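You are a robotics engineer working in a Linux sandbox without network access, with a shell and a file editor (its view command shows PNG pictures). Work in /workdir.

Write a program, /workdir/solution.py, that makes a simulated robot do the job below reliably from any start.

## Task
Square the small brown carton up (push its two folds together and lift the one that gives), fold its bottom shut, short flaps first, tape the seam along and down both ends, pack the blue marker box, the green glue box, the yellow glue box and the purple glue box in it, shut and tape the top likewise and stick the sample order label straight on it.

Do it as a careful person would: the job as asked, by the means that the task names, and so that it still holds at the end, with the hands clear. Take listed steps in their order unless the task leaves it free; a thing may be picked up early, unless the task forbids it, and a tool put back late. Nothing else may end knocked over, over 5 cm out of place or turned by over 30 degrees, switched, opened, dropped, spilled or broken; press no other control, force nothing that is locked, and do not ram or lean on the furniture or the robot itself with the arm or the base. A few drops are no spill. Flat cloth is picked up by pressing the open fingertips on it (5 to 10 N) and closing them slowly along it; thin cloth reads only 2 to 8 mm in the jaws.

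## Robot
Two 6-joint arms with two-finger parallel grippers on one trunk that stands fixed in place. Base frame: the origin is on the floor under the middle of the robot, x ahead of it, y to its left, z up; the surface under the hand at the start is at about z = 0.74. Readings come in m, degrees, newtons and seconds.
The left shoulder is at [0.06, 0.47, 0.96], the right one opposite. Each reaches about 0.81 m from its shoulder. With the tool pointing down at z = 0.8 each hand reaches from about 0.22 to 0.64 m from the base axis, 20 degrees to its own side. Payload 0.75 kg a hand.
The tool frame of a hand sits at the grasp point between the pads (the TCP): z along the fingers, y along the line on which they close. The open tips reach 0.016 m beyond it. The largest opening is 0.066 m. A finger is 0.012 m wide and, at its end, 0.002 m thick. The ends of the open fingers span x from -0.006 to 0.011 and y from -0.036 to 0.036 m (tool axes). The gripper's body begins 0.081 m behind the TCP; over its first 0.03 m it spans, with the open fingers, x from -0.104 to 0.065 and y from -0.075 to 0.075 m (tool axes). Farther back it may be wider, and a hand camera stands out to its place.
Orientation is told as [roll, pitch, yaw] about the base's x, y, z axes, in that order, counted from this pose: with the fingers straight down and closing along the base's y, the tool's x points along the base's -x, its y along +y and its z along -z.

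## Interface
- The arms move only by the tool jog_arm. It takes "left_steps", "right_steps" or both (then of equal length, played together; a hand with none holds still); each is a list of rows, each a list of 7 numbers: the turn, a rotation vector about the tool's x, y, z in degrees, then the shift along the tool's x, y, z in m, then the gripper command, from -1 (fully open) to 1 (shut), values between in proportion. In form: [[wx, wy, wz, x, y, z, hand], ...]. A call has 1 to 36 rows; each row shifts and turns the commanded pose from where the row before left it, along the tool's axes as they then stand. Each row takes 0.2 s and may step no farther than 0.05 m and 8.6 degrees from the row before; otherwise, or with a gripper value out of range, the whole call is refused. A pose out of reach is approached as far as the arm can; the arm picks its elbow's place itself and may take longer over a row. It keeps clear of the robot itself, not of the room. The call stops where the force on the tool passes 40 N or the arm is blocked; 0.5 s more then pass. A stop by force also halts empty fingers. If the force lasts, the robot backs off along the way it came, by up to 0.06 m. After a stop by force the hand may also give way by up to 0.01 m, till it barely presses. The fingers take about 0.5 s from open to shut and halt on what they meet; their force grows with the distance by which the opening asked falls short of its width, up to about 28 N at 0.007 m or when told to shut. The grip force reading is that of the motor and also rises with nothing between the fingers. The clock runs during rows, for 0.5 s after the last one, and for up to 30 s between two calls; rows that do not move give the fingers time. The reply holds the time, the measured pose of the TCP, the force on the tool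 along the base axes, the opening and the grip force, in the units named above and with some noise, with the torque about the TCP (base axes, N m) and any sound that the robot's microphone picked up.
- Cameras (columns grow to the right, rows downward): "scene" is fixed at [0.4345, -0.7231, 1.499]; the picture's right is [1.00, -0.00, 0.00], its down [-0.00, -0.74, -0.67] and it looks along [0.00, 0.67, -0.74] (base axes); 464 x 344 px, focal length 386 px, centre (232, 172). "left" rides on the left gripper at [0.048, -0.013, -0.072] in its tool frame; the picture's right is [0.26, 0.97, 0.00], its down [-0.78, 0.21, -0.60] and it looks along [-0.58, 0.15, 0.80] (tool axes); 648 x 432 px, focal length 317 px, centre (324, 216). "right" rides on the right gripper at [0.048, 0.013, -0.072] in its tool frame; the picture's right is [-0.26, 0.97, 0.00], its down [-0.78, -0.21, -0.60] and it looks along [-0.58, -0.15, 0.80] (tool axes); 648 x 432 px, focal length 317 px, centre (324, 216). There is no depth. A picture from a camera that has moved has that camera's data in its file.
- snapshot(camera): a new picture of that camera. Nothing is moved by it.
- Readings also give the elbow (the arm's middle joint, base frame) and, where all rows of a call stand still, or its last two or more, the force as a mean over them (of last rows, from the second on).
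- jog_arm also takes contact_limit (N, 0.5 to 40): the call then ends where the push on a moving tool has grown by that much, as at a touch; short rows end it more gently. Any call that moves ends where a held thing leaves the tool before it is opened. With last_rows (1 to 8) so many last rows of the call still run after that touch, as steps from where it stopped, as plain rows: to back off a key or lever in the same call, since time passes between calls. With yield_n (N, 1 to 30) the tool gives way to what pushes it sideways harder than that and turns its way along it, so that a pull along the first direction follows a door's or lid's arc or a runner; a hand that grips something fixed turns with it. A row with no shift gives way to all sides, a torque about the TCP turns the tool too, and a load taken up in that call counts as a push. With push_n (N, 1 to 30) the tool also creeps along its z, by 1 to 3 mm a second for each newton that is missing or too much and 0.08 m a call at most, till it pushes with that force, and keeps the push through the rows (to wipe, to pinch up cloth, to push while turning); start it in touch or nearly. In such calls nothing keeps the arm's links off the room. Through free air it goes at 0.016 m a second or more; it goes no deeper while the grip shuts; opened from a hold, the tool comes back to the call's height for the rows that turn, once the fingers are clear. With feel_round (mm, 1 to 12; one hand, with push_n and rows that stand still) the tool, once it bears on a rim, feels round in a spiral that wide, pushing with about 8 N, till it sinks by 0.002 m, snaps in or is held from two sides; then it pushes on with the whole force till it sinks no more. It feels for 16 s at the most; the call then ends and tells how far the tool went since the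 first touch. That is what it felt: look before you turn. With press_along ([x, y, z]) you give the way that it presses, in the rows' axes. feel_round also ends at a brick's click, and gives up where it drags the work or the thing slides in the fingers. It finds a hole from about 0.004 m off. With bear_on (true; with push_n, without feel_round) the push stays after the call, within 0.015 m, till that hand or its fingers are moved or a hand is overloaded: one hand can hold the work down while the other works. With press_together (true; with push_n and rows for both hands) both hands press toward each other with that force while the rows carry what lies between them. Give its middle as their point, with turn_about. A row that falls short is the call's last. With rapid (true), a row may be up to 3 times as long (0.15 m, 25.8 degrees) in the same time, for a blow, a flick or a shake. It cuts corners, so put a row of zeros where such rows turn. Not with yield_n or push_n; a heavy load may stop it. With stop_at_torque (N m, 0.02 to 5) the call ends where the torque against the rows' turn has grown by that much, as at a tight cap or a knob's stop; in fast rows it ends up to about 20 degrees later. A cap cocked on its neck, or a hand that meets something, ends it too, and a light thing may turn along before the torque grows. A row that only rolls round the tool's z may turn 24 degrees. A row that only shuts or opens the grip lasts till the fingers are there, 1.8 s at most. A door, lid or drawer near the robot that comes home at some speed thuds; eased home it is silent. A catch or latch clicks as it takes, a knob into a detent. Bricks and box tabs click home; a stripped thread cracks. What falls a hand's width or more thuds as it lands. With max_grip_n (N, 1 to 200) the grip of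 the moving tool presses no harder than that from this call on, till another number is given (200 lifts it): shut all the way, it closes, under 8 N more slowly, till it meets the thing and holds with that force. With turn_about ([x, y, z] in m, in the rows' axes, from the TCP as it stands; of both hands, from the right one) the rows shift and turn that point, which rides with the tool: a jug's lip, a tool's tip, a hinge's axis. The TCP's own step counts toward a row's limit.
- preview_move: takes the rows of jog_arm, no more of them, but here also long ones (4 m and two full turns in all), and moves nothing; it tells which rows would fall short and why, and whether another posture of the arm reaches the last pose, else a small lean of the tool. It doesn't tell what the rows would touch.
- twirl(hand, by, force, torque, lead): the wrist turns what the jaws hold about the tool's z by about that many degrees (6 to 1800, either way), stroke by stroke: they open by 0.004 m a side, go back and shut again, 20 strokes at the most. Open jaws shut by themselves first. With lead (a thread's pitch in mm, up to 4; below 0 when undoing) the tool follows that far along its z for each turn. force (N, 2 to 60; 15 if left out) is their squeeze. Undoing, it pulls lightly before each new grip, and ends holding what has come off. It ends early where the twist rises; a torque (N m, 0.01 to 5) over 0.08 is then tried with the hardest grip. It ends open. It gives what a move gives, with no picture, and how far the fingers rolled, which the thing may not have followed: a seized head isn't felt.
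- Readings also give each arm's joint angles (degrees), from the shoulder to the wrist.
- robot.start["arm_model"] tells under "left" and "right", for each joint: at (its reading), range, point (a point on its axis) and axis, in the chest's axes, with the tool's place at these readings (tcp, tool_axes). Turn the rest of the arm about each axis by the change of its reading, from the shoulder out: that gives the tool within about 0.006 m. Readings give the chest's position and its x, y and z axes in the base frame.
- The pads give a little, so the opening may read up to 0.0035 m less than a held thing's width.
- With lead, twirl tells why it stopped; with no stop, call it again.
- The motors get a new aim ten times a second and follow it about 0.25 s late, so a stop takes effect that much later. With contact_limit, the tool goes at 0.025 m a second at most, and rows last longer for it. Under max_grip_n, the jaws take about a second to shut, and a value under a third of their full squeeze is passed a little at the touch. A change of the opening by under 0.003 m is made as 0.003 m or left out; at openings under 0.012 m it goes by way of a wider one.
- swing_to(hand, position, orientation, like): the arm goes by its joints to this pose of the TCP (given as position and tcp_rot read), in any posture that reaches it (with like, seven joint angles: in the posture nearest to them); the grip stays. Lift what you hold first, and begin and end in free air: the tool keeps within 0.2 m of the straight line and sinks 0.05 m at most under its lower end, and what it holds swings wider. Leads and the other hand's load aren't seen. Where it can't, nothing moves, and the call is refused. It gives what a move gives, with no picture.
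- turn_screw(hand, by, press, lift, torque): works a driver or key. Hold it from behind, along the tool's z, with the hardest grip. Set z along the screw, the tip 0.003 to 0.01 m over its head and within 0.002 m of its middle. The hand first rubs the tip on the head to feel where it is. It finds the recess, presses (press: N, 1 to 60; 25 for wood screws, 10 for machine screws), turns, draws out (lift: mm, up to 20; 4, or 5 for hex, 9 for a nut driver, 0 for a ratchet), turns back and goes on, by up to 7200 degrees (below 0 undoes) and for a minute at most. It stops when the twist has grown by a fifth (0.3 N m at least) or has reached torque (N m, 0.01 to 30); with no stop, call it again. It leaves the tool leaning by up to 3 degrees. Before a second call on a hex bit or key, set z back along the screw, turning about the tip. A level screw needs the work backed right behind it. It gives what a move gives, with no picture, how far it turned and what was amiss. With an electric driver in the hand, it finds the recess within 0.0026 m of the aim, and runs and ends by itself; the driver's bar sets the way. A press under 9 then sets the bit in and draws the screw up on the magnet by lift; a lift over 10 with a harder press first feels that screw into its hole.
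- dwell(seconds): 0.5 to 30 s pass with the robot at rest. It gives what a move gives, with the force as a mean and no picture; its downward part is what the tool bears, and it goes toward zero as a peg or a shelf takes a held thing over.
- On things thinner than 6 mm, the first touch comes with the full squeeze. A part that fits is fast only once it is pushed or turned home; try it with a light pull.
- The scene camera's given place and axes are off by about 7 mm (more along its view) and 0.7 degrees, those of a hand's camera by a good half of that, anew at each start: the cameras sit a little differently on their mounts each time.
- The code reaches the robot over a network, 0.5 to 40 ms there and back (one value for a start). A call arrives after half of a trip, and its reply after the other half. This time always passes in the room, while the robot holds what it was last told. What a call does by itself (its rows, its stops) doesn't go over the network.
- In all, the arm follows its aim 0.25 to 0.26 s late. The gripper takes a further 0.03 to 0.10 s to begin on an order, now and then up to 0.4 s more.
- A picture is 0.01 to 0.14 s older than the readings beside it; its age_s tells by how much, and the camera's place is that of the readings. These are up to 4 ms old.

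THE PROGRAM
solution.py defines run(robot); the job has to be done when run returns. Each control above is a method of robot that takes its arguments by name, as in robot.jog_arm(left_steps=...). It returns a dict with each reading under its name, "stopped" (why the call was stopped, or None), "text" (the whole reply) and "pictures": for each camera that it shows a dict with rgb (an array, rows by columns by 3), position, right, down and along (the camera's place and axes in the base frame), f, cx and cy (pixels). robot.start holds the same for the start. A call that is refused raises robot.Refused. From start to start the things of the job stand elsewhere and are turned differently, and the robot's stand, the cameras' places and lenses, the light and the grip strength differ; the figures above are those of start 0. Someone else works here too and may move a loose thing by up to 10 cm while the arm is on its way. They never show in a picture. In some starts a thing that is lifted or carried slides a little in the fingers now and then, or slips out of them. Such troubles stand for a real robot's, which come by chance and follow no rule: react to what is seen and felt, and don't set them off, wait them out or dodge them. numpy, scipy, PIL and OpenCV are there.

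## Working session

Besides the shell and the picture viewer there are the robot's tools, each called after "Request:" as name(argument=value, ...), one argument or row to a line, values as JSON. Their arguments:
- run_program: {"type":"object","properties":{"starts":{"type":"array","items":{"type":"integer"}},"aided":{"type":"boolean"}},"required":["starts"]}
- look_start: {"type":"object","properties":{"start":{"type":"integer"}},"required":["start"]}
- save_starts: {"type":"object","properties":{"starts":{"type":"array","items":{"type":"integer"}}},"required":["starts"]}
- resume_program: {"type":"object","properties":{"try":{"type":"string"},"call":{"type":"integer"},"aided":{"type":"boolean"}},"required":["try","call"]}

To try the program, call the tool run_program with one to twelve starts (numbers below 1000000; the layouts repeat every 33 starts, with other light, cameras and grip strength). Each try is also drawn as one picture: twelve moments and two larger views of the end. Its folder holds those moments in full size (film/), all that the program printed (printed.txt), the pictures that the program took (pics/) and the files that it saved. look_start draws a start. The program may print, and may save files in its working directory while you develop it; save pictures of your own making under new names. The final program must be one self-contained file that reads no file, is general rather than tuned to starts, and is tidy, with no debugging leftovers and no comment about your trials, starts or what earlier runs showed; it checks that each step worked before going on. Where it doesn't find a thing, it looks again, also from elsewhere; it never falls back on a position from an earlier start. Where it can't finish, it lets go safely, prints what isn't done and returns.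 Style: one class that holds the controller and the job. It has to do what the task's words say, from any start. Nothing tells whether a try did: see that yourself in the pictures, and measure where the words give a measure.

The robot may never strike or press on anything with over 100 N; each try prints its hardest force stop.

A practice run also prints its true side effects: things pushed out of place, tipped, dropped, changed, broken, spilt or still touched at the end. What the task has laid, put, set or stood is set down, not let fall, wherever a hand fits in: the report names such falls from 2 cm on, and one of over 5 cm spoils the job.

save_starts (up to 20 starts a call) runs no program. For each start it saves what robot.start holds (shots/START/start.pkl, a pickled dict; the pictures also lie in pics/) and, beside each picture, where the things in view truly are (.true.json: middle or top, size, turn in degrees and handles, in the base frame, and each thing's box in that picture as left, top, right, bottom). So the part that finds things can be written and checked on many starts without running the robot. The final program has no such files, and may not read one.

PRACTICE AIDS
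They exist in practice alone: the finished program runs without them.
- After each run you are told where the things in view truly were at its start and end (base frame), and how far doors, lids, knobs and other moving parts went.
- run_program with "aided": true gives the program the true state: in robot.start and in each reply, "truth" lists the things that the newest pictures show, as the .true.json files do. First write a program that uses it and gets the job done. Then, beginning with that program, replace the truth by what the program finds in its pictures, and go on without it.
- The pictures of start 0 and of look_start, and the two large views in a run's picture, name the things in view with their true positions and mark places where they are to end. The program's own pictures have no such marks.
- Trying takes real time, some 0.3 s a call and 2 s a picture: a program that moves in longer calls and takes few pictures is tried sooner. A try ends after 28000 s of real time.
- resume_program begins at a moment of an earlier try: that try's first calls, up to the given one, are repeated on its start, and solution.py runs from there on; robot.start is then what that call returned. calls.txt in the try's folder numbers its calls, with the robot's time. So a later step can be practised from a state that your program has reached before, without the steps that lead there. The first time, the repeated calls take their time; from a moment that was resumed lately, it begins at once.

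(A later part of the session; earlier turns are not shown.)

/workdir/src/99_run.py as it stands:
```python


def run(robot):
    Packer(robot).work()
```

```bash
cd /workdir && ls && wc -l src/* && cat mk.py
```

```text
an1.py
an2.py
an3.py
an4.py
an5.py
an6.py
an7.py
an8.py
an9.py
b.sh
ba.py
cl.py
crop.py
ctl0.py
dev.py
dry.py
ed.py
ex
film.py
go.sh
kin.py
layouts.pkl
lib.py
lst.py
mk.py
mont.py
o.sh
old
ov.py
pics
rs.py
runs
sh.sh
shots
solution.py
src
start0
sv.py
svl.py
t_b.py
t_br.py
t_c4.py
t_c5.py
t_c6.py
t_cal.py
t_cal2.py
t_cal3.py
t_col.py
t_design.py
t_e2.py
t_ev.py
t_f.py
t_fm.py
t_g.py
t_g2.py
t_g3.py
t_in.py
t_k.py
t_k2.py
t_l.py
t_li.py
t_m.py
t_p.py
t_q.py
t_r.py
t_s.py
t_v.py
t_w.py
t_wb.py
t_wb2.py
t_x.py
t_y.py
t_z.py
top.py
v
vt.py
   73 src/00_head.py
  167 src/05_math.py
  114 src/06_solid.py
   68 src/07_calibration.py
  168 src/08_vision.py
  197 src/10_motion.py
  136 src/20_plan.py
  160 src/30_see.py
  195 src/40_boxes.py
  288 src/50_carton.py
  110 src/60_tape.py
   96 src/70_label.py
   77 src/80_job.py
    4 src/99_run.py
 1853 total
"""mk.py final | lib | dev [from=RUN:STEP] [last=K] [v=K,K] [ex=FILE] [film=0] [keep=1]"""
import sys,pickle,base64,glob
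src=''.join(open(f).read() for f in sorted(glob.glob('/workdir/src/[0-8]*.py')))
if sys.argv[1]=='final':
    open('/workdir/solution.py','w').write(src+open('/workdir/src/99_run.py').read());sys.exit()
open('/workdir/lib.py','w').write(src)
if sys.argv[1]=='lib': sys.exit()
o=dict(a.split('=') for a in sys.argv[2:]);st=None;first=0
if 'from' in o:
    r,k=o['from'].split(':');first=int(k);d=glob.glob(f'/workdir/runs/{r}*' if '_' not in r else f'/workdir/runs/{r}')[0]
    e=pickle.load(open(d+'/log.pkl','rb'))['states'][first];st=base64.b64encode(pickle.dumps(e));print('resume',d,'call',e[0])
open('/workdir/solution.py','w').write(src+open('/workdir/dev.py').read()+f"STATE={st!r}\nFIRST,LAST,VERBOSE,FILM,KEEP={first},{o.get('last',99)},[{o.get('v','')}],{o.get('film',1)},{o.get('keep',0)}\nTRIES={o.get('tries',3)};LENIENT={o.get('lenient',0)}\n"+(open(o['ex']).read() if 'ex' in o else ''))
```

```bash
cd /workdir && cat src/00_head* src/05_math* src/06_solid* src/07_cal*
```

```text
"""Square up a carton, tape its bottom, pack four boxes, tape its top and label it."""
from contextlib import suppress
from functools import partial
from itertools import combinations, product
from types import SimpleNamespace

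import cv2
import numpy as np
from scipy.optimize import least_squares
from scipy.sparse import csgraph
from scipy.spatial.transform import Rotation

X, Y, Z = np.eye(3)
HANDS = LEFT, RIGHT = 'left', 'right'
SIDE, OTHER = {LEFT: 1., RIGHT: -1.}, {LEFT: RIGHT, RIGHT: LEFT}
TABLE = .74
TRIES = 8

# The arms. Angles are in degrees, lengths in metres.
SHOULDER = {h: np.array([.06, .47 * SIDE[h], .96]) for h in HANDS}
JOINT_SIGN = {LEFT: np.array([-1., 1, 1, -1, 1, -1]), RIGHT: np.ones(6)}
JOINT_MIN = np.array([-175., -104, 2, -175, -105, -175])
JOINT_MAX = np.array([175., 70, 178, 175, 126, 175])
UPPER_ARM, FOREARM, HAND_LENGTH = np.array([.0595, 0, .3]), .3, .2
TOOL_DOWN = np.diag([-1., 1, -1])
FRICTION = np.array([.19, .98, .40, .16, .20, .20])
SAG = np.array([0, .27, .10, .45, .30, 0])
ARM_MASSES, SHOULDER_TORQUE = np.array([1.26, 1.18, .485]), 14.
OPEN, TIP = .066, .016
GIVE = np.array([.29, .15, .13, .7, .45, 3.6])

# Spheres that fill a hand, in the tool's axes: x, y, z, radius, and the jaw that they ride on.
HAND_SPHERES = np.array([(0, jaw * y, z, r, jaw) for jaw in (-1, 1) for y, z, r in (
    (.001, .011, .005), (.004, -.003, .009), (.008, -.022, .015), (.013, -.052, .024))]
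    + [(0, y, -.093, .023, 0) for y in (-.058, -.02, .02, .058)]
    + [(.042, y, -.094, .024, 0) for y in (-.012, .012)]
    + [(x, 0, -.125, .033, 0) for x in (-.045, -.083)] + [(0, 0, z, .037, 0) for z in (-.13, -.17, -.21)])
CUBE = np.array(list(product((-.5, .5), repeat=3)))

# Postures that show the table from many sides, and the spread of each arm's errors.
SURVEY = np.array([[-8., 3, 81, 29, 105, 50], [-35, -27, 154, 85, 57, 115], [-42, -41, 138, 83, 70, 122],
                   [-14, 25, 68, 87, 106, 68], [31, 14, 68, 33, 109, 40], [29, 36, 66, 5, 71, -92],
                   [65, 12, 87, -58, 88, -87], [65, -38, 139, -91, 22, -133], [70, -8, 130, -121, 30, -111],
                   [68, -18, 132, -41, 45, -3], [13, -13, 100, 14, 88, 13]])
SPREAD = np.array([1.5, .7, .7, 4, 2, 3, .003, .003, .003, .4, .4, .01, .004, .004, .004, .4, .4, .4])
REST = np.array([13., -13, 90, 0, 88, 13])

# The things. The carton's length, width and height are those between its creases.
LENGTH, WIDTH, HEIGHT, BOARD = .24, .17, .101, .0035
LONG_FLAP, SHORT_FLAP = .087, .082
BOXES = {'yellow': (.11, .053, .028), 'purple': (.11, .053, .028), 'green': (.102, .042, .042), 'blue': (.14, .04, .04)}
LABEL, DROOP, FEEDER, FEEDER_TOP = (.114, .076, .0005), 13, (.12, .118, .075), .816
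ROLLER, SLANTS = np.array([.1415, -.0505, 0]), (50, 42, 34, 28, 22, 14, 6)
EMPTY = SimpleNamespace(points=np.zeros((1, 3)), width=0, mass=0, tip=TIP * Z)

# Where the carton is best shut and best packed.
SEALING, FILLING = np.array([.37, -.05, -20]), np.array([.38, .025, -25])

# For each box: its place and yaw in the carton, its roll, the tool's tilt, how far beside its place it comes down,
# and by how much the fingers open to let it go.
PACKING = {'yellow': ((0, .04, 0), 0, 18, 0, 0, .006), 'purple': ((.032, -.031, 0), -90, 0, 22, 0, .006),
           'green': ((-.021, -.029, 0), -90, 0, 22, -.012, .005), 'blue': ((-.016, -.006, .043), -90, 0, 22, 0, .02)}

# The stages of the carton, with the angles of its walls, long flaps and short flaps, and how far they may be off in each stance.
STAGES = [('flat', 2, 0, 0), ('lying', 25, 0, 0), ('lying', 50, 0, 0), ('lying', 85, 0, 0),
          *((stance, 90, *flaps) for stance in ('upended', 'upright') for flaps in ((0, 0), (0, 100), (52, 100), (90, 100)))]
LOOSENESS = {'flat': [.01] * 5, 'lying': [10, 3, 3, 3, 3], 'upended': [3, 15, 15, 15, 15], 'upright': [.5, 15, 15, 15, 15]}

# Colours: least and most hue, and least saturation.
COLOURS = {'brown': (15, 47, .2), 'orange': (12, 42, .42), 'yellow': (43, 70, .22), 'green': (120, 180, .17),
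           'purple': (250, 330, .14), 'blue': (200, 240, .35), 'table': (180, 225, .13)}
CELL = .005
GRID = np.stack(np.meshgrid(np.arange(.1, 1.05, CELL), np.arange(-.75, .75, CELL), indexing='ij'), -1)


class Trouble(Exception):
    """A step did not work."""


# ---- Geometry


def sin(a):
    return np.sin(np.radians(a))


def cos(a):
    return np.cos(np.radians(a))


def atan(y, x):
    return np.degrees(np.arctan2(y, x))


def wrap(a, period=360.):
    return (a + period / 2) % period - period / 2


def norm(v):
    return np.sqrt(np.sum(np.square(v), axis=-1))


def unit(v):
    return np.asarray(v, float) / (norm(v)[..., None] + 1e-12)


def spin(axis, a):
    R, i, j = np.zeros(np.shape(a) + (3, 3)), (axis + 1) % 3, (axis + 2) % 3
    R[..., axis, axis], R[..., i, i], R[..., j, i] = 1, cos(a), sin(a)
    R[..., j, j], R[..., i, j] = R[..., i, i], -R[..., j, i]
    return R


rx, ry, rz = (partial(spin, axis) for axis in range(3))


def rot(vector):
    return cv2.Rodrigues(np.radians(vector))[0]


def rotvec(R):
    return np.degrees(cv2.Rodrigues(R)[0].ravel())


def frame(z, x):
    """The axes whose z is given and whose x is as near as can be to the given one."""
    z = unit(z)
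    x = unit(np.asarray(x, float) - z * np.dot(x, z))
    return np.column_stack([x, np.cross(z, x), z])


def pose(p=(0, 0, 0), R=np.eye(3)):
    T = np.zeros(R.shape[:-2] + (4, 4))
    T[..., :3, :3], T[..., :3, 3], T[..., 3, 3] = R, p, 1
    return T


def screw(figures):
    """A pose from a shift and a rotation vector."""
    return pose(figures[:3], rot(figures[3:]))


def flat_pose(x, y, yaw, z=TABLE):
    return pose([x, y, z], rz(yaw))


def heading(T):
    return atan(T[1, 0], T[0, 0])


def inverse(T):
    return pose(-T[:3, :3].T @ T[:3, 3], T[:3, :3].T)


def carry(T, points):
    points = np.asarray(points, float)
    return points @ T[..., :3, :3].swapaxes(-1, -2) + (T[..., None, :3, 3] if points.ndim > 1 else T[..., :3, 3])


def shifted(T, step):
    return pose(T[:3, 3] + step, T[:3, :3])


def turned(T, vector, about):
    R = rot(vector)
    return pose(about - R @ about, R) @ T


def blend(A, B, t):
    return pose(A[:3, 3] + t * (B[:3, 3] - A[:3, 3]), A[:3, :3] @ rot(t * rotvec(A[:3, :3].T @ B[:3, :3])))


def apart(A, B):
    return norm(A[:3, 3] - B[:3, 3]), norm(rotvec(A[:3, :3].T @ B[:3, :3]))


def pointing(way, tilt):
    """The tool's axes when it points down, tilted toward a level direction, with the camera underneath."""
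    return frame(way * sin(tilt) - Z * cos(tilt), -way * cos(tilt) - Z * sin(tilt))


def tips(p, R):
    """The tool's pose with the ends of its fingers at a point."""
    return pose(p - R[:, 2] * TIP, R)


def corner(p, R):
    """The tool's pose with the front corners of its fingers at a point."""
    return tips(p + R[:, 0] * .006, R)


# ---- The arms


def arm_model(hand, errors=np.zeros(18)):
    """An arm with errors in the zeros of its joints, in the mount of its shoulder and in that of its camera."""
    return SimpleNamespace(sign=JOINT_SIGN[hand], zero=errors[:6], lens=screw(errors[12:]),
                           base=shifted(screw(errors[6:12]), SHOULDER[hand]))


def chain(arm, q):
    """The tool's pose, the joints' axes and a point on each of them, for one posture or many."""
    q = np.moveaxis((q + arm.zero) * arm.sign, -1, 0)
    waist = arm.base[:3, :3] @ rz(q[0])
    upper, fore = waist @ ry(q[1]), waist @ ry(q[1] + q[2])
    rolled = fore @ rz(q[3])
    tool = rolled @ ry(q[4]) @ rz(q[5])
    elbow = arm.base[:3, 3] + upper @ UPPER_ARM
    shoulder, wrist = np.broadcast_to(arm.base[:3, 3], elbow.shape), elbow + fore[..., 2] * FOREARM
    axes = np.stack([waist[..., 2], waist[..., 1], waist[..., 1], fore[..., 2], rolled[..., 1], tool[..., 2]], -2)
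    return (pose(wrist + tool[..., 2] * HAND_LENGTH, tool), axes * arm.sign[:, None],
            np.stack([shoulder] * 2 + [elbow] + [wrist] * 3, -2))


def forward(arm, q):
    return chain(arm, q)[0]


def postures(arm, T):
    """Both postures, with the elbow up, for one pose of the tool or many. Those out of reach hold NaN."""
    T = inverse(arm.base) @ T
    x, y, z = np.moveaxis(T[..., :3, 3] - T[..., :3, 2] * HAND_LENGTH, -1, 0)
    upper, offset = norm(UPPER_ARM), atan(UPPER_ARM[0], UPPER_ARM[2])
    c = (x * x + y * y + z * z - upper ** 2 - FOREARM ** 2) / (2 * upper * FOREARM)
    bend = np.degrees(np.arccos(np.where(np.abs(c) < 1, c, np.nan)))
    q1, q3 = atan(y, x), bend + offset
    q2 = atan(np.hypot(x, y), z) - atan(FOREARM * sin(bend), upper + FOREARM * c) - offset
    M = (rz(q1) @ ry(q2 + q3)).swapaxes(-1, -2) @ T[..., :3, :3]
    q = np.stack([q1, q2, q3, atan(M[..., 1, 2], M[..., 0, 2]), atan(norm(M[..., :2, 2]), M[..., 2, 2]),
                  atan(M[..., 2, 1], -M[..., 2, 0])], -1)
    return wrap(np.array([q, q * [1, 1, 1, 1, -1, 1] + [0, 0, 0, 180, 0, 180]]) * arm.sign - arm.zero)


def leeway(q):
    """How many degrees a posture keeps from the joints' ends and from the stretched arm."""
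    return np.nan_to_num(np.minimum(np.minimum(q - JOINT_MIN, JOINT_MAX - q).min(-1), (q[..., 2] - 11) / 4), nan=-1)


def nearest_posture(arm, T, q):
    return min((p for p in postures(arm, T) if leeway(p) > 0), key=lambda p: np.abs(p - q).sum(), default=None)


# ---- Solids


def cuboid(T, size, centre=(0, 0, 0)):
    return carry(T, CUBE * size + centre)


def block(low, high):
    return np.where(CUBE < 0, low, high)


def beads(corners, spacing=.03):
    """Points that fill a cuboid."""
    edges = corners[[4, 2, 1]] - corners[0]
    return corners[0] + np.array(list(product(*(np.linspace(0, 1, int(n) + 2) for n in norm(edges) / spacing)))) @ edges


def distance(points, cuboids):
    """From each point to the nearest of the cuboids."""
    cuboids = np.asarray(cuboids)
    edges = cuboids[:, [4, 2, 1]] - cuboids[:, :1]
    axes, middles = unit(edges), cuboids.mean(1)[:, None]
    out = np.abs(points @ axes.reshape(-1, 3).T - np.sum(axes * middles, -1).ravel()) - norm(edges).ravel() / 2
    return norm(np.maximum(out, 0).reshape(*points.shape[:-1], -1, 3)).min(-1)


def spheres(arm, q, gap=OPEN, held=np.zeros((0, 3))):
    """Centres and radii of spheres that fill what the hand holds, the hand and, as the last eight, the arm."""
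    T, _, origins = chain(arm, q)
    shoulder, elbow, wrist = (origins[..., k, None, :] for k in (1, 2, 3))
    share = np.array([[.0], [.25], [.5], [.72]])
    own = np.vstack([held, HAND_SPHERES[:, :3] + HAND_SPHERES[:, 4:] * gap / 2 * Y])
    return (np.concatenate([carry(T, own), shoulder + share * (elbow - shoulder), elbow + share * (wrist - elbow)], -2),
            np.r_[np.zeros(len(held)), HAND_SPHERES[:, 3], [.045] * 4, [.035] * 4])


def between(a, b):
    """The least distance between two sets of spheres."""
    squares = norm(a[0])[..., None] ** 2 + norm(b[0])[..., None, :] ** 2 - 2 * a[0] @ b[0].swapaxes(-1, -2)
    return (np.sqrt(np.abs(squares)) - a[1][:, None] - b[1]).min((-1, -2))


def disc(T, radius, thickness, centre):
    return [cuboid(T @ pose(centre, rz(a)), (2 * radius, 2 * radius * np.tan(np.pi / 16), thickness))
            for a in np.arange(0, 180, 22.5)]


# ---- The shapes of the things: for each colour, the corners of some cuboids. Their figures begin with x, y and yaw.


def resting(name, figures):
    return flat_pose(*figures, {'gun': TABLE + .029, 'label': FEEDER_TOP}.get(name, TABLE))


def posed_shape(name, T):
    if name == 'gun':
        leader = [cuboid(T @ pose((.109, -.012, 0), rz(-60)), (.1, .002, .048)), cuboid(T, (.02, .02, .048), ROLLER)]
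        return {'orange': disc(T, .0545, .048, (.039, .0075, 0)) + leader,
                'blue': [cuboid(T, (.118, .024, .03), (-.094, -.017, 0))] + disc(T, .037, .001, (.039, .0075, .025))}
    if name == 'label':
        return {'white': [cuboid(T, LABEL)]}
    return {name: [cuboid(T, BOXES[name], BOXES[name][2] / 2 * Z)]}


def resting_shape(name, figures):
    return posed_shape(name, resting(name, figures))


def gun_grasp(slant, turn=0.):
    return pose([-.055, -.017, -.003], rz(turn) @ pointing(-X, -slant))


def label_grasp(turn, dip, yaw, x=0., z=0.):
    return pose((x, 0, z), ry(dip) @ rz(yaw)) @ tips(np.zeros(3), frame(X, -turn * Y))


def gun_solids(T):
    return [cuboid(T, (.13, .024, .03), (-.088, -.017, 0)), cuboid(T, (.104, .104, .058), (.039, .0075, 0)),
            cuboid(T @ pose((.117, -.035, 0), rz(-15)), (.074, .04, .058))]


def leaflet_solids(points):
    """The leaflet leans back by 35 degrees behind the work. It is placed by the points that were seen on it."""
    x, y, z = points[(np.abs(points - (.8, 0, .91)) < (.25, .6, .08)).all(1)].T
    if len(x) < 20:
        return [block([.62, -.4, 0], [2, .4, 1.02])]
    foot = x - (z - TABLE) * sin(35) / cos(35)
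    line = least_squares(lambda c: c[0] + c[1] * y - foot, [np.median(foot), 0], loss='cauchy', f_scale=.005)
    middle = np.percentile(y[np.abs(line.fun) <= np.median(np.abs(line.fun))], [1, 99]).mean()
    return [cuboid(flat_pose(line.x @ [1, middle], middle, -atan(line.x[1], 1)) @ pose(R=ry(35)), (.03, .5, .34), (.01, 0, .17))]


def carton_pose(stance, figures):
    """The middle of the carton's tube, with x along its length and z toward the end that is to be shut."""
    x, y, yaw, shear = figures[:4]
    if stance in ('flat', 'lying'):
        return flat_pose(x, y, yaw, TABLE + BOARD + WIDTH / 2 * sin(shear) + .003 * cos(shear) ** 2) @ pose(R=rx(90))
    return flat_pose(x, y, yaw, TABLE + HEIGHT / 2 + (LONG_FLAP if stance == 'upended' else BOARD / 2))


def carton_shape(stance, figures):
    """After the angle between its walls come those of the flaps at -y, +x, +y and -x, counted inward."""
    T, side = carton_pose(stance, figures), WIDTH * rz(figures[3]) @ X
    corners, parts = [a * LENGTH * X + b * side for a, b in ((-.5, -.5), (.5, -.5), (.5, .5), (-.5, .5))], []
    for k, angle in enumerate(figures[4:]):
        a, b = corners[k], corners[(k + 1) % 4]
        wall = T @ pose((a + b) / 2, frame(Z, b - a))
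        flap, hinge = (SHORT_FLAP, HEIGHT / 2 - BOARD) if k % 2 else (LONG_FLAP, HEIGHT / 2)
        below = 0 if stance == 'upright' else flap + hinge - HEIGHT / 2
        parts += [cuboid(wall, (norm(b - a) + BOARD, BOARD, HEIGHT + below), (0, -BOARD / 2, -below / 2)),
                  cuboid(wall @ pose((0, -BOARD / 2, hinge), rx(-angle)), (norm(b - a) - BOARD, BOARD, flap), flap / 2 * Z)]
    return {'brown': parts + [cuboid(T, (LENGTH, WIDTH, BOARD), -HEIGHT / 2 * Z)] * (stance == 'upright')}


# ---- Calibration


def features(view):
    grey = cv2.cvtColor(view.rgb, cv2.COLOR_RGB2GRAY)
    points, keys = cv2.SIFT_create(1500, contrastThreshold=.015, enable_precise_upscale=True).detectAndCompute(grey, None)
    if len(points) < 12:
        return np.ones((2, 3)), np.zeros((2, 128))
    rays = np.c_[(np.array([p.pt for p in points]) - view.centre) / view.f, np.ones(len(points))]
    return rays, np.sqrt(keys / keys.sum(1, keepdims=True))


def shared_points(views):
    """Pairs of views, and the rays along which both see the same point."""
    found, pairs, rays = [features(view) for view in views], [], []
    for i, j in combinations(range(len(views)), 2):
        (a, b), (A, B) = (found[i][0], found[j][0]), (views[i].pose, views[j].pose)
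        alike = found[i][1] @ found[j][1].T
        best, (second, top) = alike.argmax(1), np.partition(alike, -2)[:, -2:].T
        skew = np.cross(unit(a @ A[:3, :3].T), unit(b[best] @ B[:3, :3].T)) @ unit(A[:3, 3] - B[:3, 3])
        k = np.flatnonzero((alike.argmax(0)[best] == np.arange(len(a))) & (1 - top < .6 * (1 - second))
                           & (np.abs(skew) < .2) & (norm(a - b[best]) > .02))
        if len(k) >= 12:
            good = cv2.findEssentialMat(a[k, :2], b[best[k], :2], np.eye(3), cv2.USAC_ACCURATE, .999, .003)[1]
            if good is not None and good.sum() >= 10:
                k = k[good.ravel() > 0][:200]
                pairs += [(i, j)] * len(k)
                rays += list(unit(np.stack([a[k], b[best[k]]], 1)))
    return np.array(pairs), np.array(rays)


def camera_pose(view, arm):
    return forward(arm, view.q) @ view.mount @ arm.lens


def calibration(views, pairs, rays):
    """Models of both arms under which the views agree with each other, or None."""
    def arms(x):
        return {h: arm_model(h, errors) for h, errors in zip(HANDS, x.reshape(2, -1) * SPREAD)}

    def misses(x):
        arm = arms(x)
        T = np.array([camera_pose(view, arm[view.hand]) for view in views])[pairs]
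        d = np.einsum('nkij,nkj->nki', T[..., :3, :3], rays)
        normals = np.cross(unit(T[:, :1, :3, 3] - T[:, 1:, :3, 3]), d)
        return views[0].f * np.sum(normals[:, 0] * d[:, 1], 1) / norm(normals.reshape(-1, 6))

    if len(pairs) < 500:
        return None
    x, prior = np.zeros(2 * len(SPREAD)), np.eye(2 * len(SPREAD))
    for scale in np.r_[np.geomspace(30, .5, 12), [.5] * 4]:
        miss = misses(x)
        weight = .5 / np.hypot(scale, miss)
        J = np.array([misses(x + e) - misses(x - e) for e in prior / 1000]).T * 500 * weight[:, None]
        x = x - np.linalg.solve(J.T @ J + prior, J.T @ (miss * weight) + x)
    return arms(x) if np.median(np.abs(miss)) < .6 else None


def triangulated(views, pairs, rays):
    """The points in the room that pairs of views agree on."""
    T = np.array([view.pose for view in views])[pairs]
    d, eyes = np.einsum('nkij,nkj->nki', T[..., :3, :3], rays), T[..., :3, 3]
    across = np.eye(3) - d[..., None] * d[..., None, :]
    points = np.einsum('nij,nkjl,nkl->ni', np.linalg.pinv(across.sum(1)), across, eyes)
    miss = norm(np.einsum('nkij,nkj->nki', across, points[:, None] - eyes)).sum(1)
    return points[(miss < .002) & (norm(np.cross(d[:, 0], d[:, 1])) > .25)]
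```

```bash
cd /workdir && cat src/08_* src/10_*
```

```text
# ---- Finding shapes in pictures


def white_balance(views):
    """The colour of the brightest of the pale pixels that are not burnt out."""
    pixels = np.vstack([view.rgb[::2, ::2].reshape(-1, 3) for view in views]).astype(float)
    pale = pixels[(pixels.max(1) < 230) & (pixels.min(1) > .72 * pixels.max(1))]
    pale = pale[np.argsort(-pale.min(1))[:len(pixels) // 50]]
    return np.median(pale / pale.mean(1, keepdims=True), axis=0) if len(pale) > 100 else np.ones(3)


def odds(view, colour):
    """A map that is 1 where the picture has the colour, -1 where it has another and 0 where it is grey or hidden."""
    def over(value, least, width):
        return np.clip((value - least) / width + .5, 0, 1)

    if colour not in view.odds:
        rgb = cv2.GaussianBlur((view.rgb / 255 / view.white).astype(np.float32), (0, 0), .6)
        hue, saturation, value = cv2.split(cv2.cvtColor(rgb, cv2.COLOR_RGB2HSV))
        saturation = saturation * value / (value + .03)
        if colour == 'white':
            view.odds[colour] = 2 * over(-saturation, -.14, .06) * over(value, .55, .2) - 1
        else:
            low, high, least = COLOURS[colour]
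            saturation = saturation * (1 + over(value, .79, .16))
            has = over(hue, low, 5) * over(-hue, -high, 5) * over(saturation, least, .1)
            if colour == 'blue':
                has = has * over(saturation * (hue - 180) / 60, .245, .06)
            known = np.maximum(over(saturation, .14, .06), over(value, .65, .1) * (colour == 'brown'))
            view.odds[colour] = has - (1 - has) * known
        for corners in view.fingers:
            cv2.fillConvexPoly(view.odds[colour], cv2.convexHull(np.int32(corners)), 0)
    return view.odds[colour]


def project(view, points):
    """Column, row and depth."""
    p = carry(inverse(view.pose), points)
    depth = np.maximum(p[..., 2:], .015)
    return np.concatenate([p[..., :2] / depth * view.f + view.centre, depth], -1)


def sample(image, pixels):
    return cv2.remap(image, pixels[..., :2].astype(np.float32), None, cv2.INTER_LINEAR)


def finger_outlines(view, tool, gap):
    """Pixels between which the camera's own fingers hide the room."""
    tip, root = (project(view, carry(tool, block((-.8 * x, gap / 2, z), (x, gap / 2 + y, z)) * [[[1, 1, 1]], [[1, -1, 1]]]))[..., :2]
                 for x, y, z in ((.009, .003, .018), (.024, .022, -.04)))
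    return np.hstack([tip, tip + 4 * (root - tip)])


def level(z):
    return np.dstack([GRID, np.full(GRID.shape[:2], z)])


def overhead(views, colour, z):
    """The odds of a colour on a level plane, as the views that look down on it have them."""
    points, total, weight = level(z), 0., .3
    for view in views:
        seen = sample(odds(view, colour), project(view, points)) * np.clip(unit(view.pose[:3, 3] - points)[..., 2], 0, 1) ** 3
        total, weight = total + seen, weight + np.abs(seen)
    return total / weight


def search(views, shape, figures, allowed, count):
    """Some likely figures, with different yaws, of a shape that may be anywhere on the allowed part of the grid."""
    def score(yaw):
        total = 0
        for colour, parts in shape(np.r_[0, 0, yaw, figures[3:]]).items():
            size = int(np.abs(np.array(parts)[..., :2]).max() / CELL) + 5
            inside = np.zeros((2 * size + 1,) * 2, np.uint8)
            for corners in [np.vstack(parts)] if colour == 'brown' else parts:
                cv2.fillConvexPoly(inside, cv2.convexHull(np.int32(corners[:, 1::-1] / CELL + size + .5)), 1)
            rim = cv2.dilate(inside, np.ones((7, 7))) - inside
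            total = total + cv2.filter2D(maps[colour], -1, inside / inside.sum() - rim / rim.sum())
        return np.where(allowed, total, -9)

    maps = {colour: overhead(views, colour, np.mean(parts, axis=(0, 1))[2]) for colour, parts in shape(figures).items()}
    yaws = figures[2] + np.arange(-90, 90, 10)
    scores = np.array([score(yaw) for yaw in yaws])
    for _ in range(count):
        k, i, j = np.unravel_index(scores.argmax(), scores.shape)
        scores[np.abs(yaws - yaws[k]) < 25] = -9
        yield np.r_[GRID[i, j], yaws[k], figures[3:]]


def outline(pixels, size):
    """Points on the outline of projected cuboids, as weights on their corners, and its outward normals there."""
    flat, mask, pieces = pixels.reshape(-1, 3)[:, :2], np.zeros(size, np.uint8), []
    for k, corners in enumerate(np.clip(pixels[..., :2], -3e4, 3e4)):
        a = cv2.convexHull(corners.astype(np.float32), returnPoints=False).ravel()
        cv2.fillConvexPoly(mask, np.int32(corners[a] * 16), 255, shift=4)
        pieces.append(np.c_[a, np.roll(a, -1)] + 8 * k)
    a, b = np.vstack(pieces).T
    counts = np.minimum(norm(flat[b] - flat[a]) / 5 + .7, 200).astype(int)
    share = (np.arange(counts.sum()) - np.repeat(np.cumsum(counts) - counts, counts) + .5) / np.repeat(counts, counts)
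    a, b = np.repeat(a, counts), np.repeat(b, counts)
    weights = np.eye(len(flat))[a] * (1 - share[:, None]) + np.eye(len(flat))[b] * share[:, None]
    points, normals = weights @ flat, unit(flat[b] - flat[a])[:, ::-1] * [1, -1]
    keep = ((points > 3) & (points < np.array(size[::-1]) - 4)).all(1)
    keep[keep] = mask[tuple(np.int32(points[keep] + 2 * normals[keep] + .5).T[::-1])] == 0
    return weights[keep], normals[keep]


def fit(views, shape, figures, spread, reach=.03):
    """Figures under which a shape's outline lies on the edges of its colours, the share of it that does, and how much."""
    prior, figures, steps = figures, np.array(figures, float), np.arange(-13, 14)
    for reach in np.r_[np.geomspace(reach, .005, 7), .005, .005]:
        shapes = [shape(figures + e) for e in np.vstack([0 * figures, np.diag(spread) / 100])]
        H, g = np.eye(len(figures)), (prior - figures) / spread
        right = wrong = 0
        for view, colour in product(views, shapes[0]):
            pixels = project(view, np.array([s[colour] for s in shapes]))
            weights, normals = outline(pixels[0], view.rgb.shape[:2])
            if not len(weights):
                continue
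            pixels = weights @ pixels.reshape(len(shapes), -1, 3)
            points, scale = pixels[0, :, :2], 1 / (weights @ (view.f / project(view, np.vstack(shapes[0][colour]))[:, 2]))
            pitch = np.maximum(1, reach / scale / 10)
            profile = sample(odds(view, colour), points[:, None] + (pitch[:, None] * steps)[..., None] * normals[:, None])
            windows = np.lib.stride_tricks.sliding_window_view(profile, 7, axis=1)
            inner, outer = windows[..., :3].mean(-1), -windows[..., 4:].mean(-1)
            best = np.arange(len(points)), (np.minimum(np.minimum(inner, outer), .8) - .02 * np.abs(steps[3:-3])).argmax(1)
            miss = (steps[3:-3][best[1]] + windows[best][:, 2:5].sum(1) / 2) * pitch * scale
            edge, noise = np.minimum(inner, outer)[best] > .4, .0007 + scale
            weight = edge / (noise ** 2 + reach ** 2 / 16 + miss ** 2) / 6
            J = np.sum((pixels[1:, :, :2] - points) * normals, -1) * scale * 100
            H, g = H + J * weight @ J.T, g + J @ (weight * miss)
            on = edge & (np.abs(miss) < .001 + 1.5 * noise)
            right, wrong = right + on.sum(), wrong + np.sum(~on & ((inner[:, 8] < -.5) | (outer[:, 12] < -.5)))
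        figures = figures + np.linalg.solve(H, g) * spread
    return SimpleNamespace(figures=figures, share=right / (right + wrong + 1), count=right, wrong=wrong,
                           doubt=np.sqrt(np.diag(np.linalg.inv(H))) * spread)


def levelling(views, things):
    """The small motion of the whole picture of the room that puts things, given as shape and figures, on the table."""
    def raised(shape, f):
        return {colour: np.array(parts) + f[3] * Z for colour, parts in shape(f[:3]).items()}

    fits = [fit(views, partial(raised, shape), np.r_[figures, 0], np.array([.05, .05, 20, .01]), .015) for shape, figures in things]
    x, y, _, z = np.array([f.figures for f in fits]).T
    doubt = np.array([.0008 + f.doubt[3] for f in fits])
    height, along, across = np.linalg.lstsq(np.vstack([np.c_[np.ones(len(x)), x - .45, y] / doubt[:, None], np.diag([0, 200, 100])]),
                                            np.r_[z / doubt, 0, 0, 0], rcond=None)[0]
    return turned(pose(-height * Z), np.degrees([-across, along, 0]), np.array([.45, 0, TABLE]))


def correction(view, shapes):
    """The small motion of a camera that brings known shapes into their places in its picture."""
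    def moved(f):
        T = view.pose @ inverse(screw(f)) @ inverse(view.pose)
        return {colour: carry(T, parts) for shape in shapes for colour, parts in shape.items()}

    return screw(fit([view], moved, np.zeros(6), np.array([.007, .007, .012, .7, .7, .7]), .025).figures)


def table_top(views):
    """A block over that part of the table which holds the things."""
    seen = overhead(views, 'table', TABLE) > .2
    x, y = GRID[:, 0, 0], GRID[0, :, 1]
    near = x[np.argmax(seen[:, np.abs(y + .02) < .57].mean(1) > .2)]
    across = y[seen[(x > near) & (x < .7)].mean(0) > .25]
    return block([near, across.min(initial=-.5), 0], [.8, across.max(initial=.4), 1])


class Packer:
    """The controller and the job."""

    def __init__(self, robot):
        self.robot = robot
        self.reply = robot.start
        self.heard = ''
        self.tries = 0
        self.random = np.random.default_rng(0)

        # The arms: their models, what they were told, and what they hold and push.
        self.nominal = {h: arm_model(h) for h in HANDS}
        self.arm = dict(self.nominal)
        self.aim = {h: self.read(h) for h in HANDS}
        self.adrift = {h: True for h in HANDS}
        self.goal = {h: self.joints(h) for h in HANDS}
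        self.lead = {h: np.zeros(6) for h in HANDS}
        self.trim = {h: np.zeros(6) for h in HANDS}
        self.gap = {h: OPEN for h in HANDS}
        self.push = {h: np.zeros(3) for h in HANDS}
        self.held = {h: None for h in HANDS}

        # Planning: whether motions are only thought through and need room to spare, the wrists' postures and what may be touched.
        self.rehearsal, self.wary = False, 0
        self.flip = {}
        self.touching = ()

        # The room: the figures of the things, and the cuboids that fill them and the furniture.
        self.white, self.mount, self.lens = {}, {}, pose()
        self.stance = 'flat'
        self.place = {}
        self.world = {'table': [block([-1, -2, 0], [2, 2, TABLE])], 'stand': [block([-1, -.65, 0], [.182, .65, .838])],
                      'leaflet': leaflet_solids(np.zeros((0, 3)))}
        self.table = None
        self.zones = []
        self.home = {}
        self.doubtful, self.alarms = set(), set()

    # ---- Readings and motion

    def call(self, name, **arguments):
        if self.rehearsal:
            return None
        reply = getattr(self.robot, name)(**arguments)
        self.heard += ''.join(line for line in reply['text'].splitlines() if line.startswith('heard'))
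        if 'left_position' in reply:
            self.reply = reply
        return reply

    def expect(self, good, trouble):
        if not (good or self.rehearsal):
            raise Trouble(trouble)

    def require(self, test, trouble):
        """A condition that is only tested in a rehearsal."""
        if self.rehearsal and not test():
            raise Trouble(trouble)

    def listen(self, sound, trouble):
        """Expect a sound since the last time."""
        heard, self.heard = self.heard, ''
        self.expect(sound in heard, trouble)

    def read(self, hand):
        R = Rotation.from_euler('xyz', self.reply[hand + '_tcp_rot'], degrees=True).as_matrix() @ TOOL_DOWN
        return pose(self.reply[hand + '_position'], R)

    def joints(self, hand):
        return np.delete(self.reply[hand + '_joint angles'], 2)

    def target(self, hand):
        return forward(self.arm[hand], self.goal[hand])

    def tool(self, hand):
        """Where the tool truly is."""
        if self.rehearsal:
            return self.target(hand)
        q = self.joints(hand)
        return forward(self.arm[hand], q) @ inverse(forward(self.nominal[hand], q)) @ self.read(hand)

    def opening(self, hand):
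        return self.reply[hand + '_finger_gap']

    def command(self, hand):
        """The pose to ask for so that the arm gets to its goal despite friction, sag and load, and pushes as it should."""
        T, axes, origins = chain(self.arm[hand], self.goal[hand])
        held = self.held[hand] or EMPTY
        own, load, pushing = (np.sum(axes * np.cross(point - origins, force), axis=1) for point, force in (
            (origins[3] + .08 * T[:3, 2], 9.81 * Z), (carry(T, held.points.mean(0)), 9.81 * held.mass * Z),
            (carry(T, held.tip), self.push[hand])))
        q = self.goal[hand] + FRICTION * self.lead[hand] + self.trim[hand]
        return forward(self.nominal[hand], np.clip(q + SAG * own + GIVE * (load + pushing), JOINT_MIN + .1, JOINT_MAX - .1))

    def play(self, paths, hold=1, gaps=None, pushes=None, **options):
        """Follow lists of joint angles, one for each row, while the openings and the pushes go over to new ones."""
        if self.rehearsal:
            return self.imagine(paths, gaps or {})
        count = max(len(p) for p in paths.values()) + hold
        gaps = {h: (self.gap[h], (gaps or {}).get(h, self.gap[h])) for h in paths}
        pushes = {h: (self.push[h], (pushes or {}).get(h, self.push[h])) for h in paths}
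        for first in range(0, count, 36):
            steps = {}
            for hand, path in paths.items():
                rows = steps[hand + '_steps'] = []
                for k in range(first, min(first + 36, count)):
                    q = path[min(k, len(path) - 1)]
                    step, self.goal[hand] = q - self.goal[hand], q
                    share = min(1, (k + 1) / len(path))
                    self.gap[hand], self.push[hand] = (a + share * (b - a) for a, b in (gaps[hand], pushes[hand]))
                    self.lead[hand] = np.clip(self.lead[hand] + step / .06, -1, 1)
                    self.trim[hand] = self.trim[hand] * np.exp(-np.abs(step).max() / 15)
                    aim = self.command(hand)
                    far, turn = apart(self.aim[hand], aim)
                    aim = blend(self.aim[hand], aim, 1 / max(1, far / .0495, turn / 8.5))
                    row, self.aim[hand] = inverse(self.aim[hand]) @ aim, aim
                    shut = float(np.clip(1 - 2 * self.gap[hand] / OPEN, -1, 1))
                    rows.append([*rotvec(row[:3, :3]).tolist(), *row[:3, 3].tolist(), shut])
            stopped = self.call('jog_arm', **steps, **options)['stopped']
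            if stopped:
                for hand in HANDS:
                    self.adopt(hand)
                raise Trouble(stopped)
        return None

    def adopt(self, hand):
        """After a stop, go on from where the arm has got to."""
        self.goal[hand], self.lead[hand], self.trim[hand] = self.joints(hand), np.zeros(6), np.zeros(6)
        self.push[hand], self.adrift[hand] = np.zeros(3), True
        self.aim[hand] = self.command(hand)

    def move(self, *marks, speed=.12, turn=30., **options):
        """Take the tools along straight lines through marks, each of which has a pose for one hand or both."""
        poses = {h: [self.target(h)] for h in HANDS if any(h in mark for mark in marks)}
        for mark in marks:
            legs = {h: (way[-1], mark.get(h, way[-1])) for h, way in poses.items()}
            seconds = max(max(far / speed, angle / turn) for far, angle in (apart(*leg) for leg in legs.values()))
            rows = int(seconds / .2 - 1e-6) + 1
            for hand, way in poses.items():
                way += [blend(*legs[hand], (k + 1) / rows) for k in range(rows)]
        paths = {}
        for hand, way in poses.items():
            path = min(postures(self.arm[hand], np.array(way)), key=lambda q: np.abs(q[0] - self.goal[hand]).sum())
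            if leeway(path[1:]).min() < 0 or np.abs(np.diff(path, axis=0)).max() > 30:
                raise Trouble(f'the {hand} arm cannot follow its way')
            paths[hand] = path[1:]
        self.play(paths, **options)

    def probe(self, mark):
        """A slow move that should touch nothing, and stops if it does."""
        self.move(mark, speed=.025, contact_limit=min(16 + 4 * self.tries, 40))

    def shift(self, steps, **options):
        self.move({h: shifted(self.target(h), step) for h, step in steps.items()}, **options)

    def sweep(self, ways):
        """Take the arms through lists of joint angles."""
        paths = {}
        for hand, way in ways.items():
            paths[hand], start = [], self.goal[hand]
            for end in way:
                marks = forward(self.arm[hand], np.linspace(start, end, 9))
                far, angle = np.max([apart(a, b) for a, b in zip(marks, marks[1:])], axis=0) * 8
                rows = int(max(far / .04, angle / 7.5, np.abs(end - start).max() / 9) * (1.5 if self.held[hand] else 1)) + 1
                paths[hand] += list(np.linspace(start, end, rows + 1)[1:])
                start = end
        self.play(paths)

    def settle(self, *hands, tolerance=.0015):
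        """In free air, take out what is left between the goal and the arm."""
        for _ in range(3):
            off = [h for h in hands if apart(self.tool(h), self.target(h))[0] > tolerance]
            if not off:
                return
            for hand in off:
                q = nearest_posture(self.arm[hand], self.tool(hand), self.goal[hand])
                error = self.goal[hand] - (self.joints(hand) if q is None or abs(q[4]) < 15 else q)
                wrong = np.abs(error) > tolerance * np.array([45, 45, 60, 100, 100, 200])
                behind = np.sign(error) == np.sign(self.lead[hand])
                self.trim[hand] = self.trim[hand] + wrong * error * np.where(behind, 1, .5)
                self.lead[hand] = np.where(wrong, np.sign(error), self.lead[hand])
            self.play({h: [self.goal[h]] for h in off})

    def anchor(self, hand):
        """In free air, make the robot's commanded pose known again."""
        aim = self.command(hand)
        angles = Rotation.from_matrix(aim[:3, :3] @ TOOL_DOWN).as_euler('xyz', degrees=True)
        like = np.insert(self.goal[hand], 2, 0)
        self.call('swing_to', hand=hand, position=aim[:3, 3].tolist(), orientation=angles.tolist(), like=like.tolist())
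        self.aim[hand], self.adrift[hand] = aim, False

    def grip(self, gaps, force=200):
        self.play({h: [self.goal[h]] for h in gaps}, hold=5, gaps=gaps, **{'max_grip_n': force} if force else {})

    def press(self, pushes):
        self.play({h: [self.goal[h]] * 4 for h in pushes}, pushes=pushes)
```

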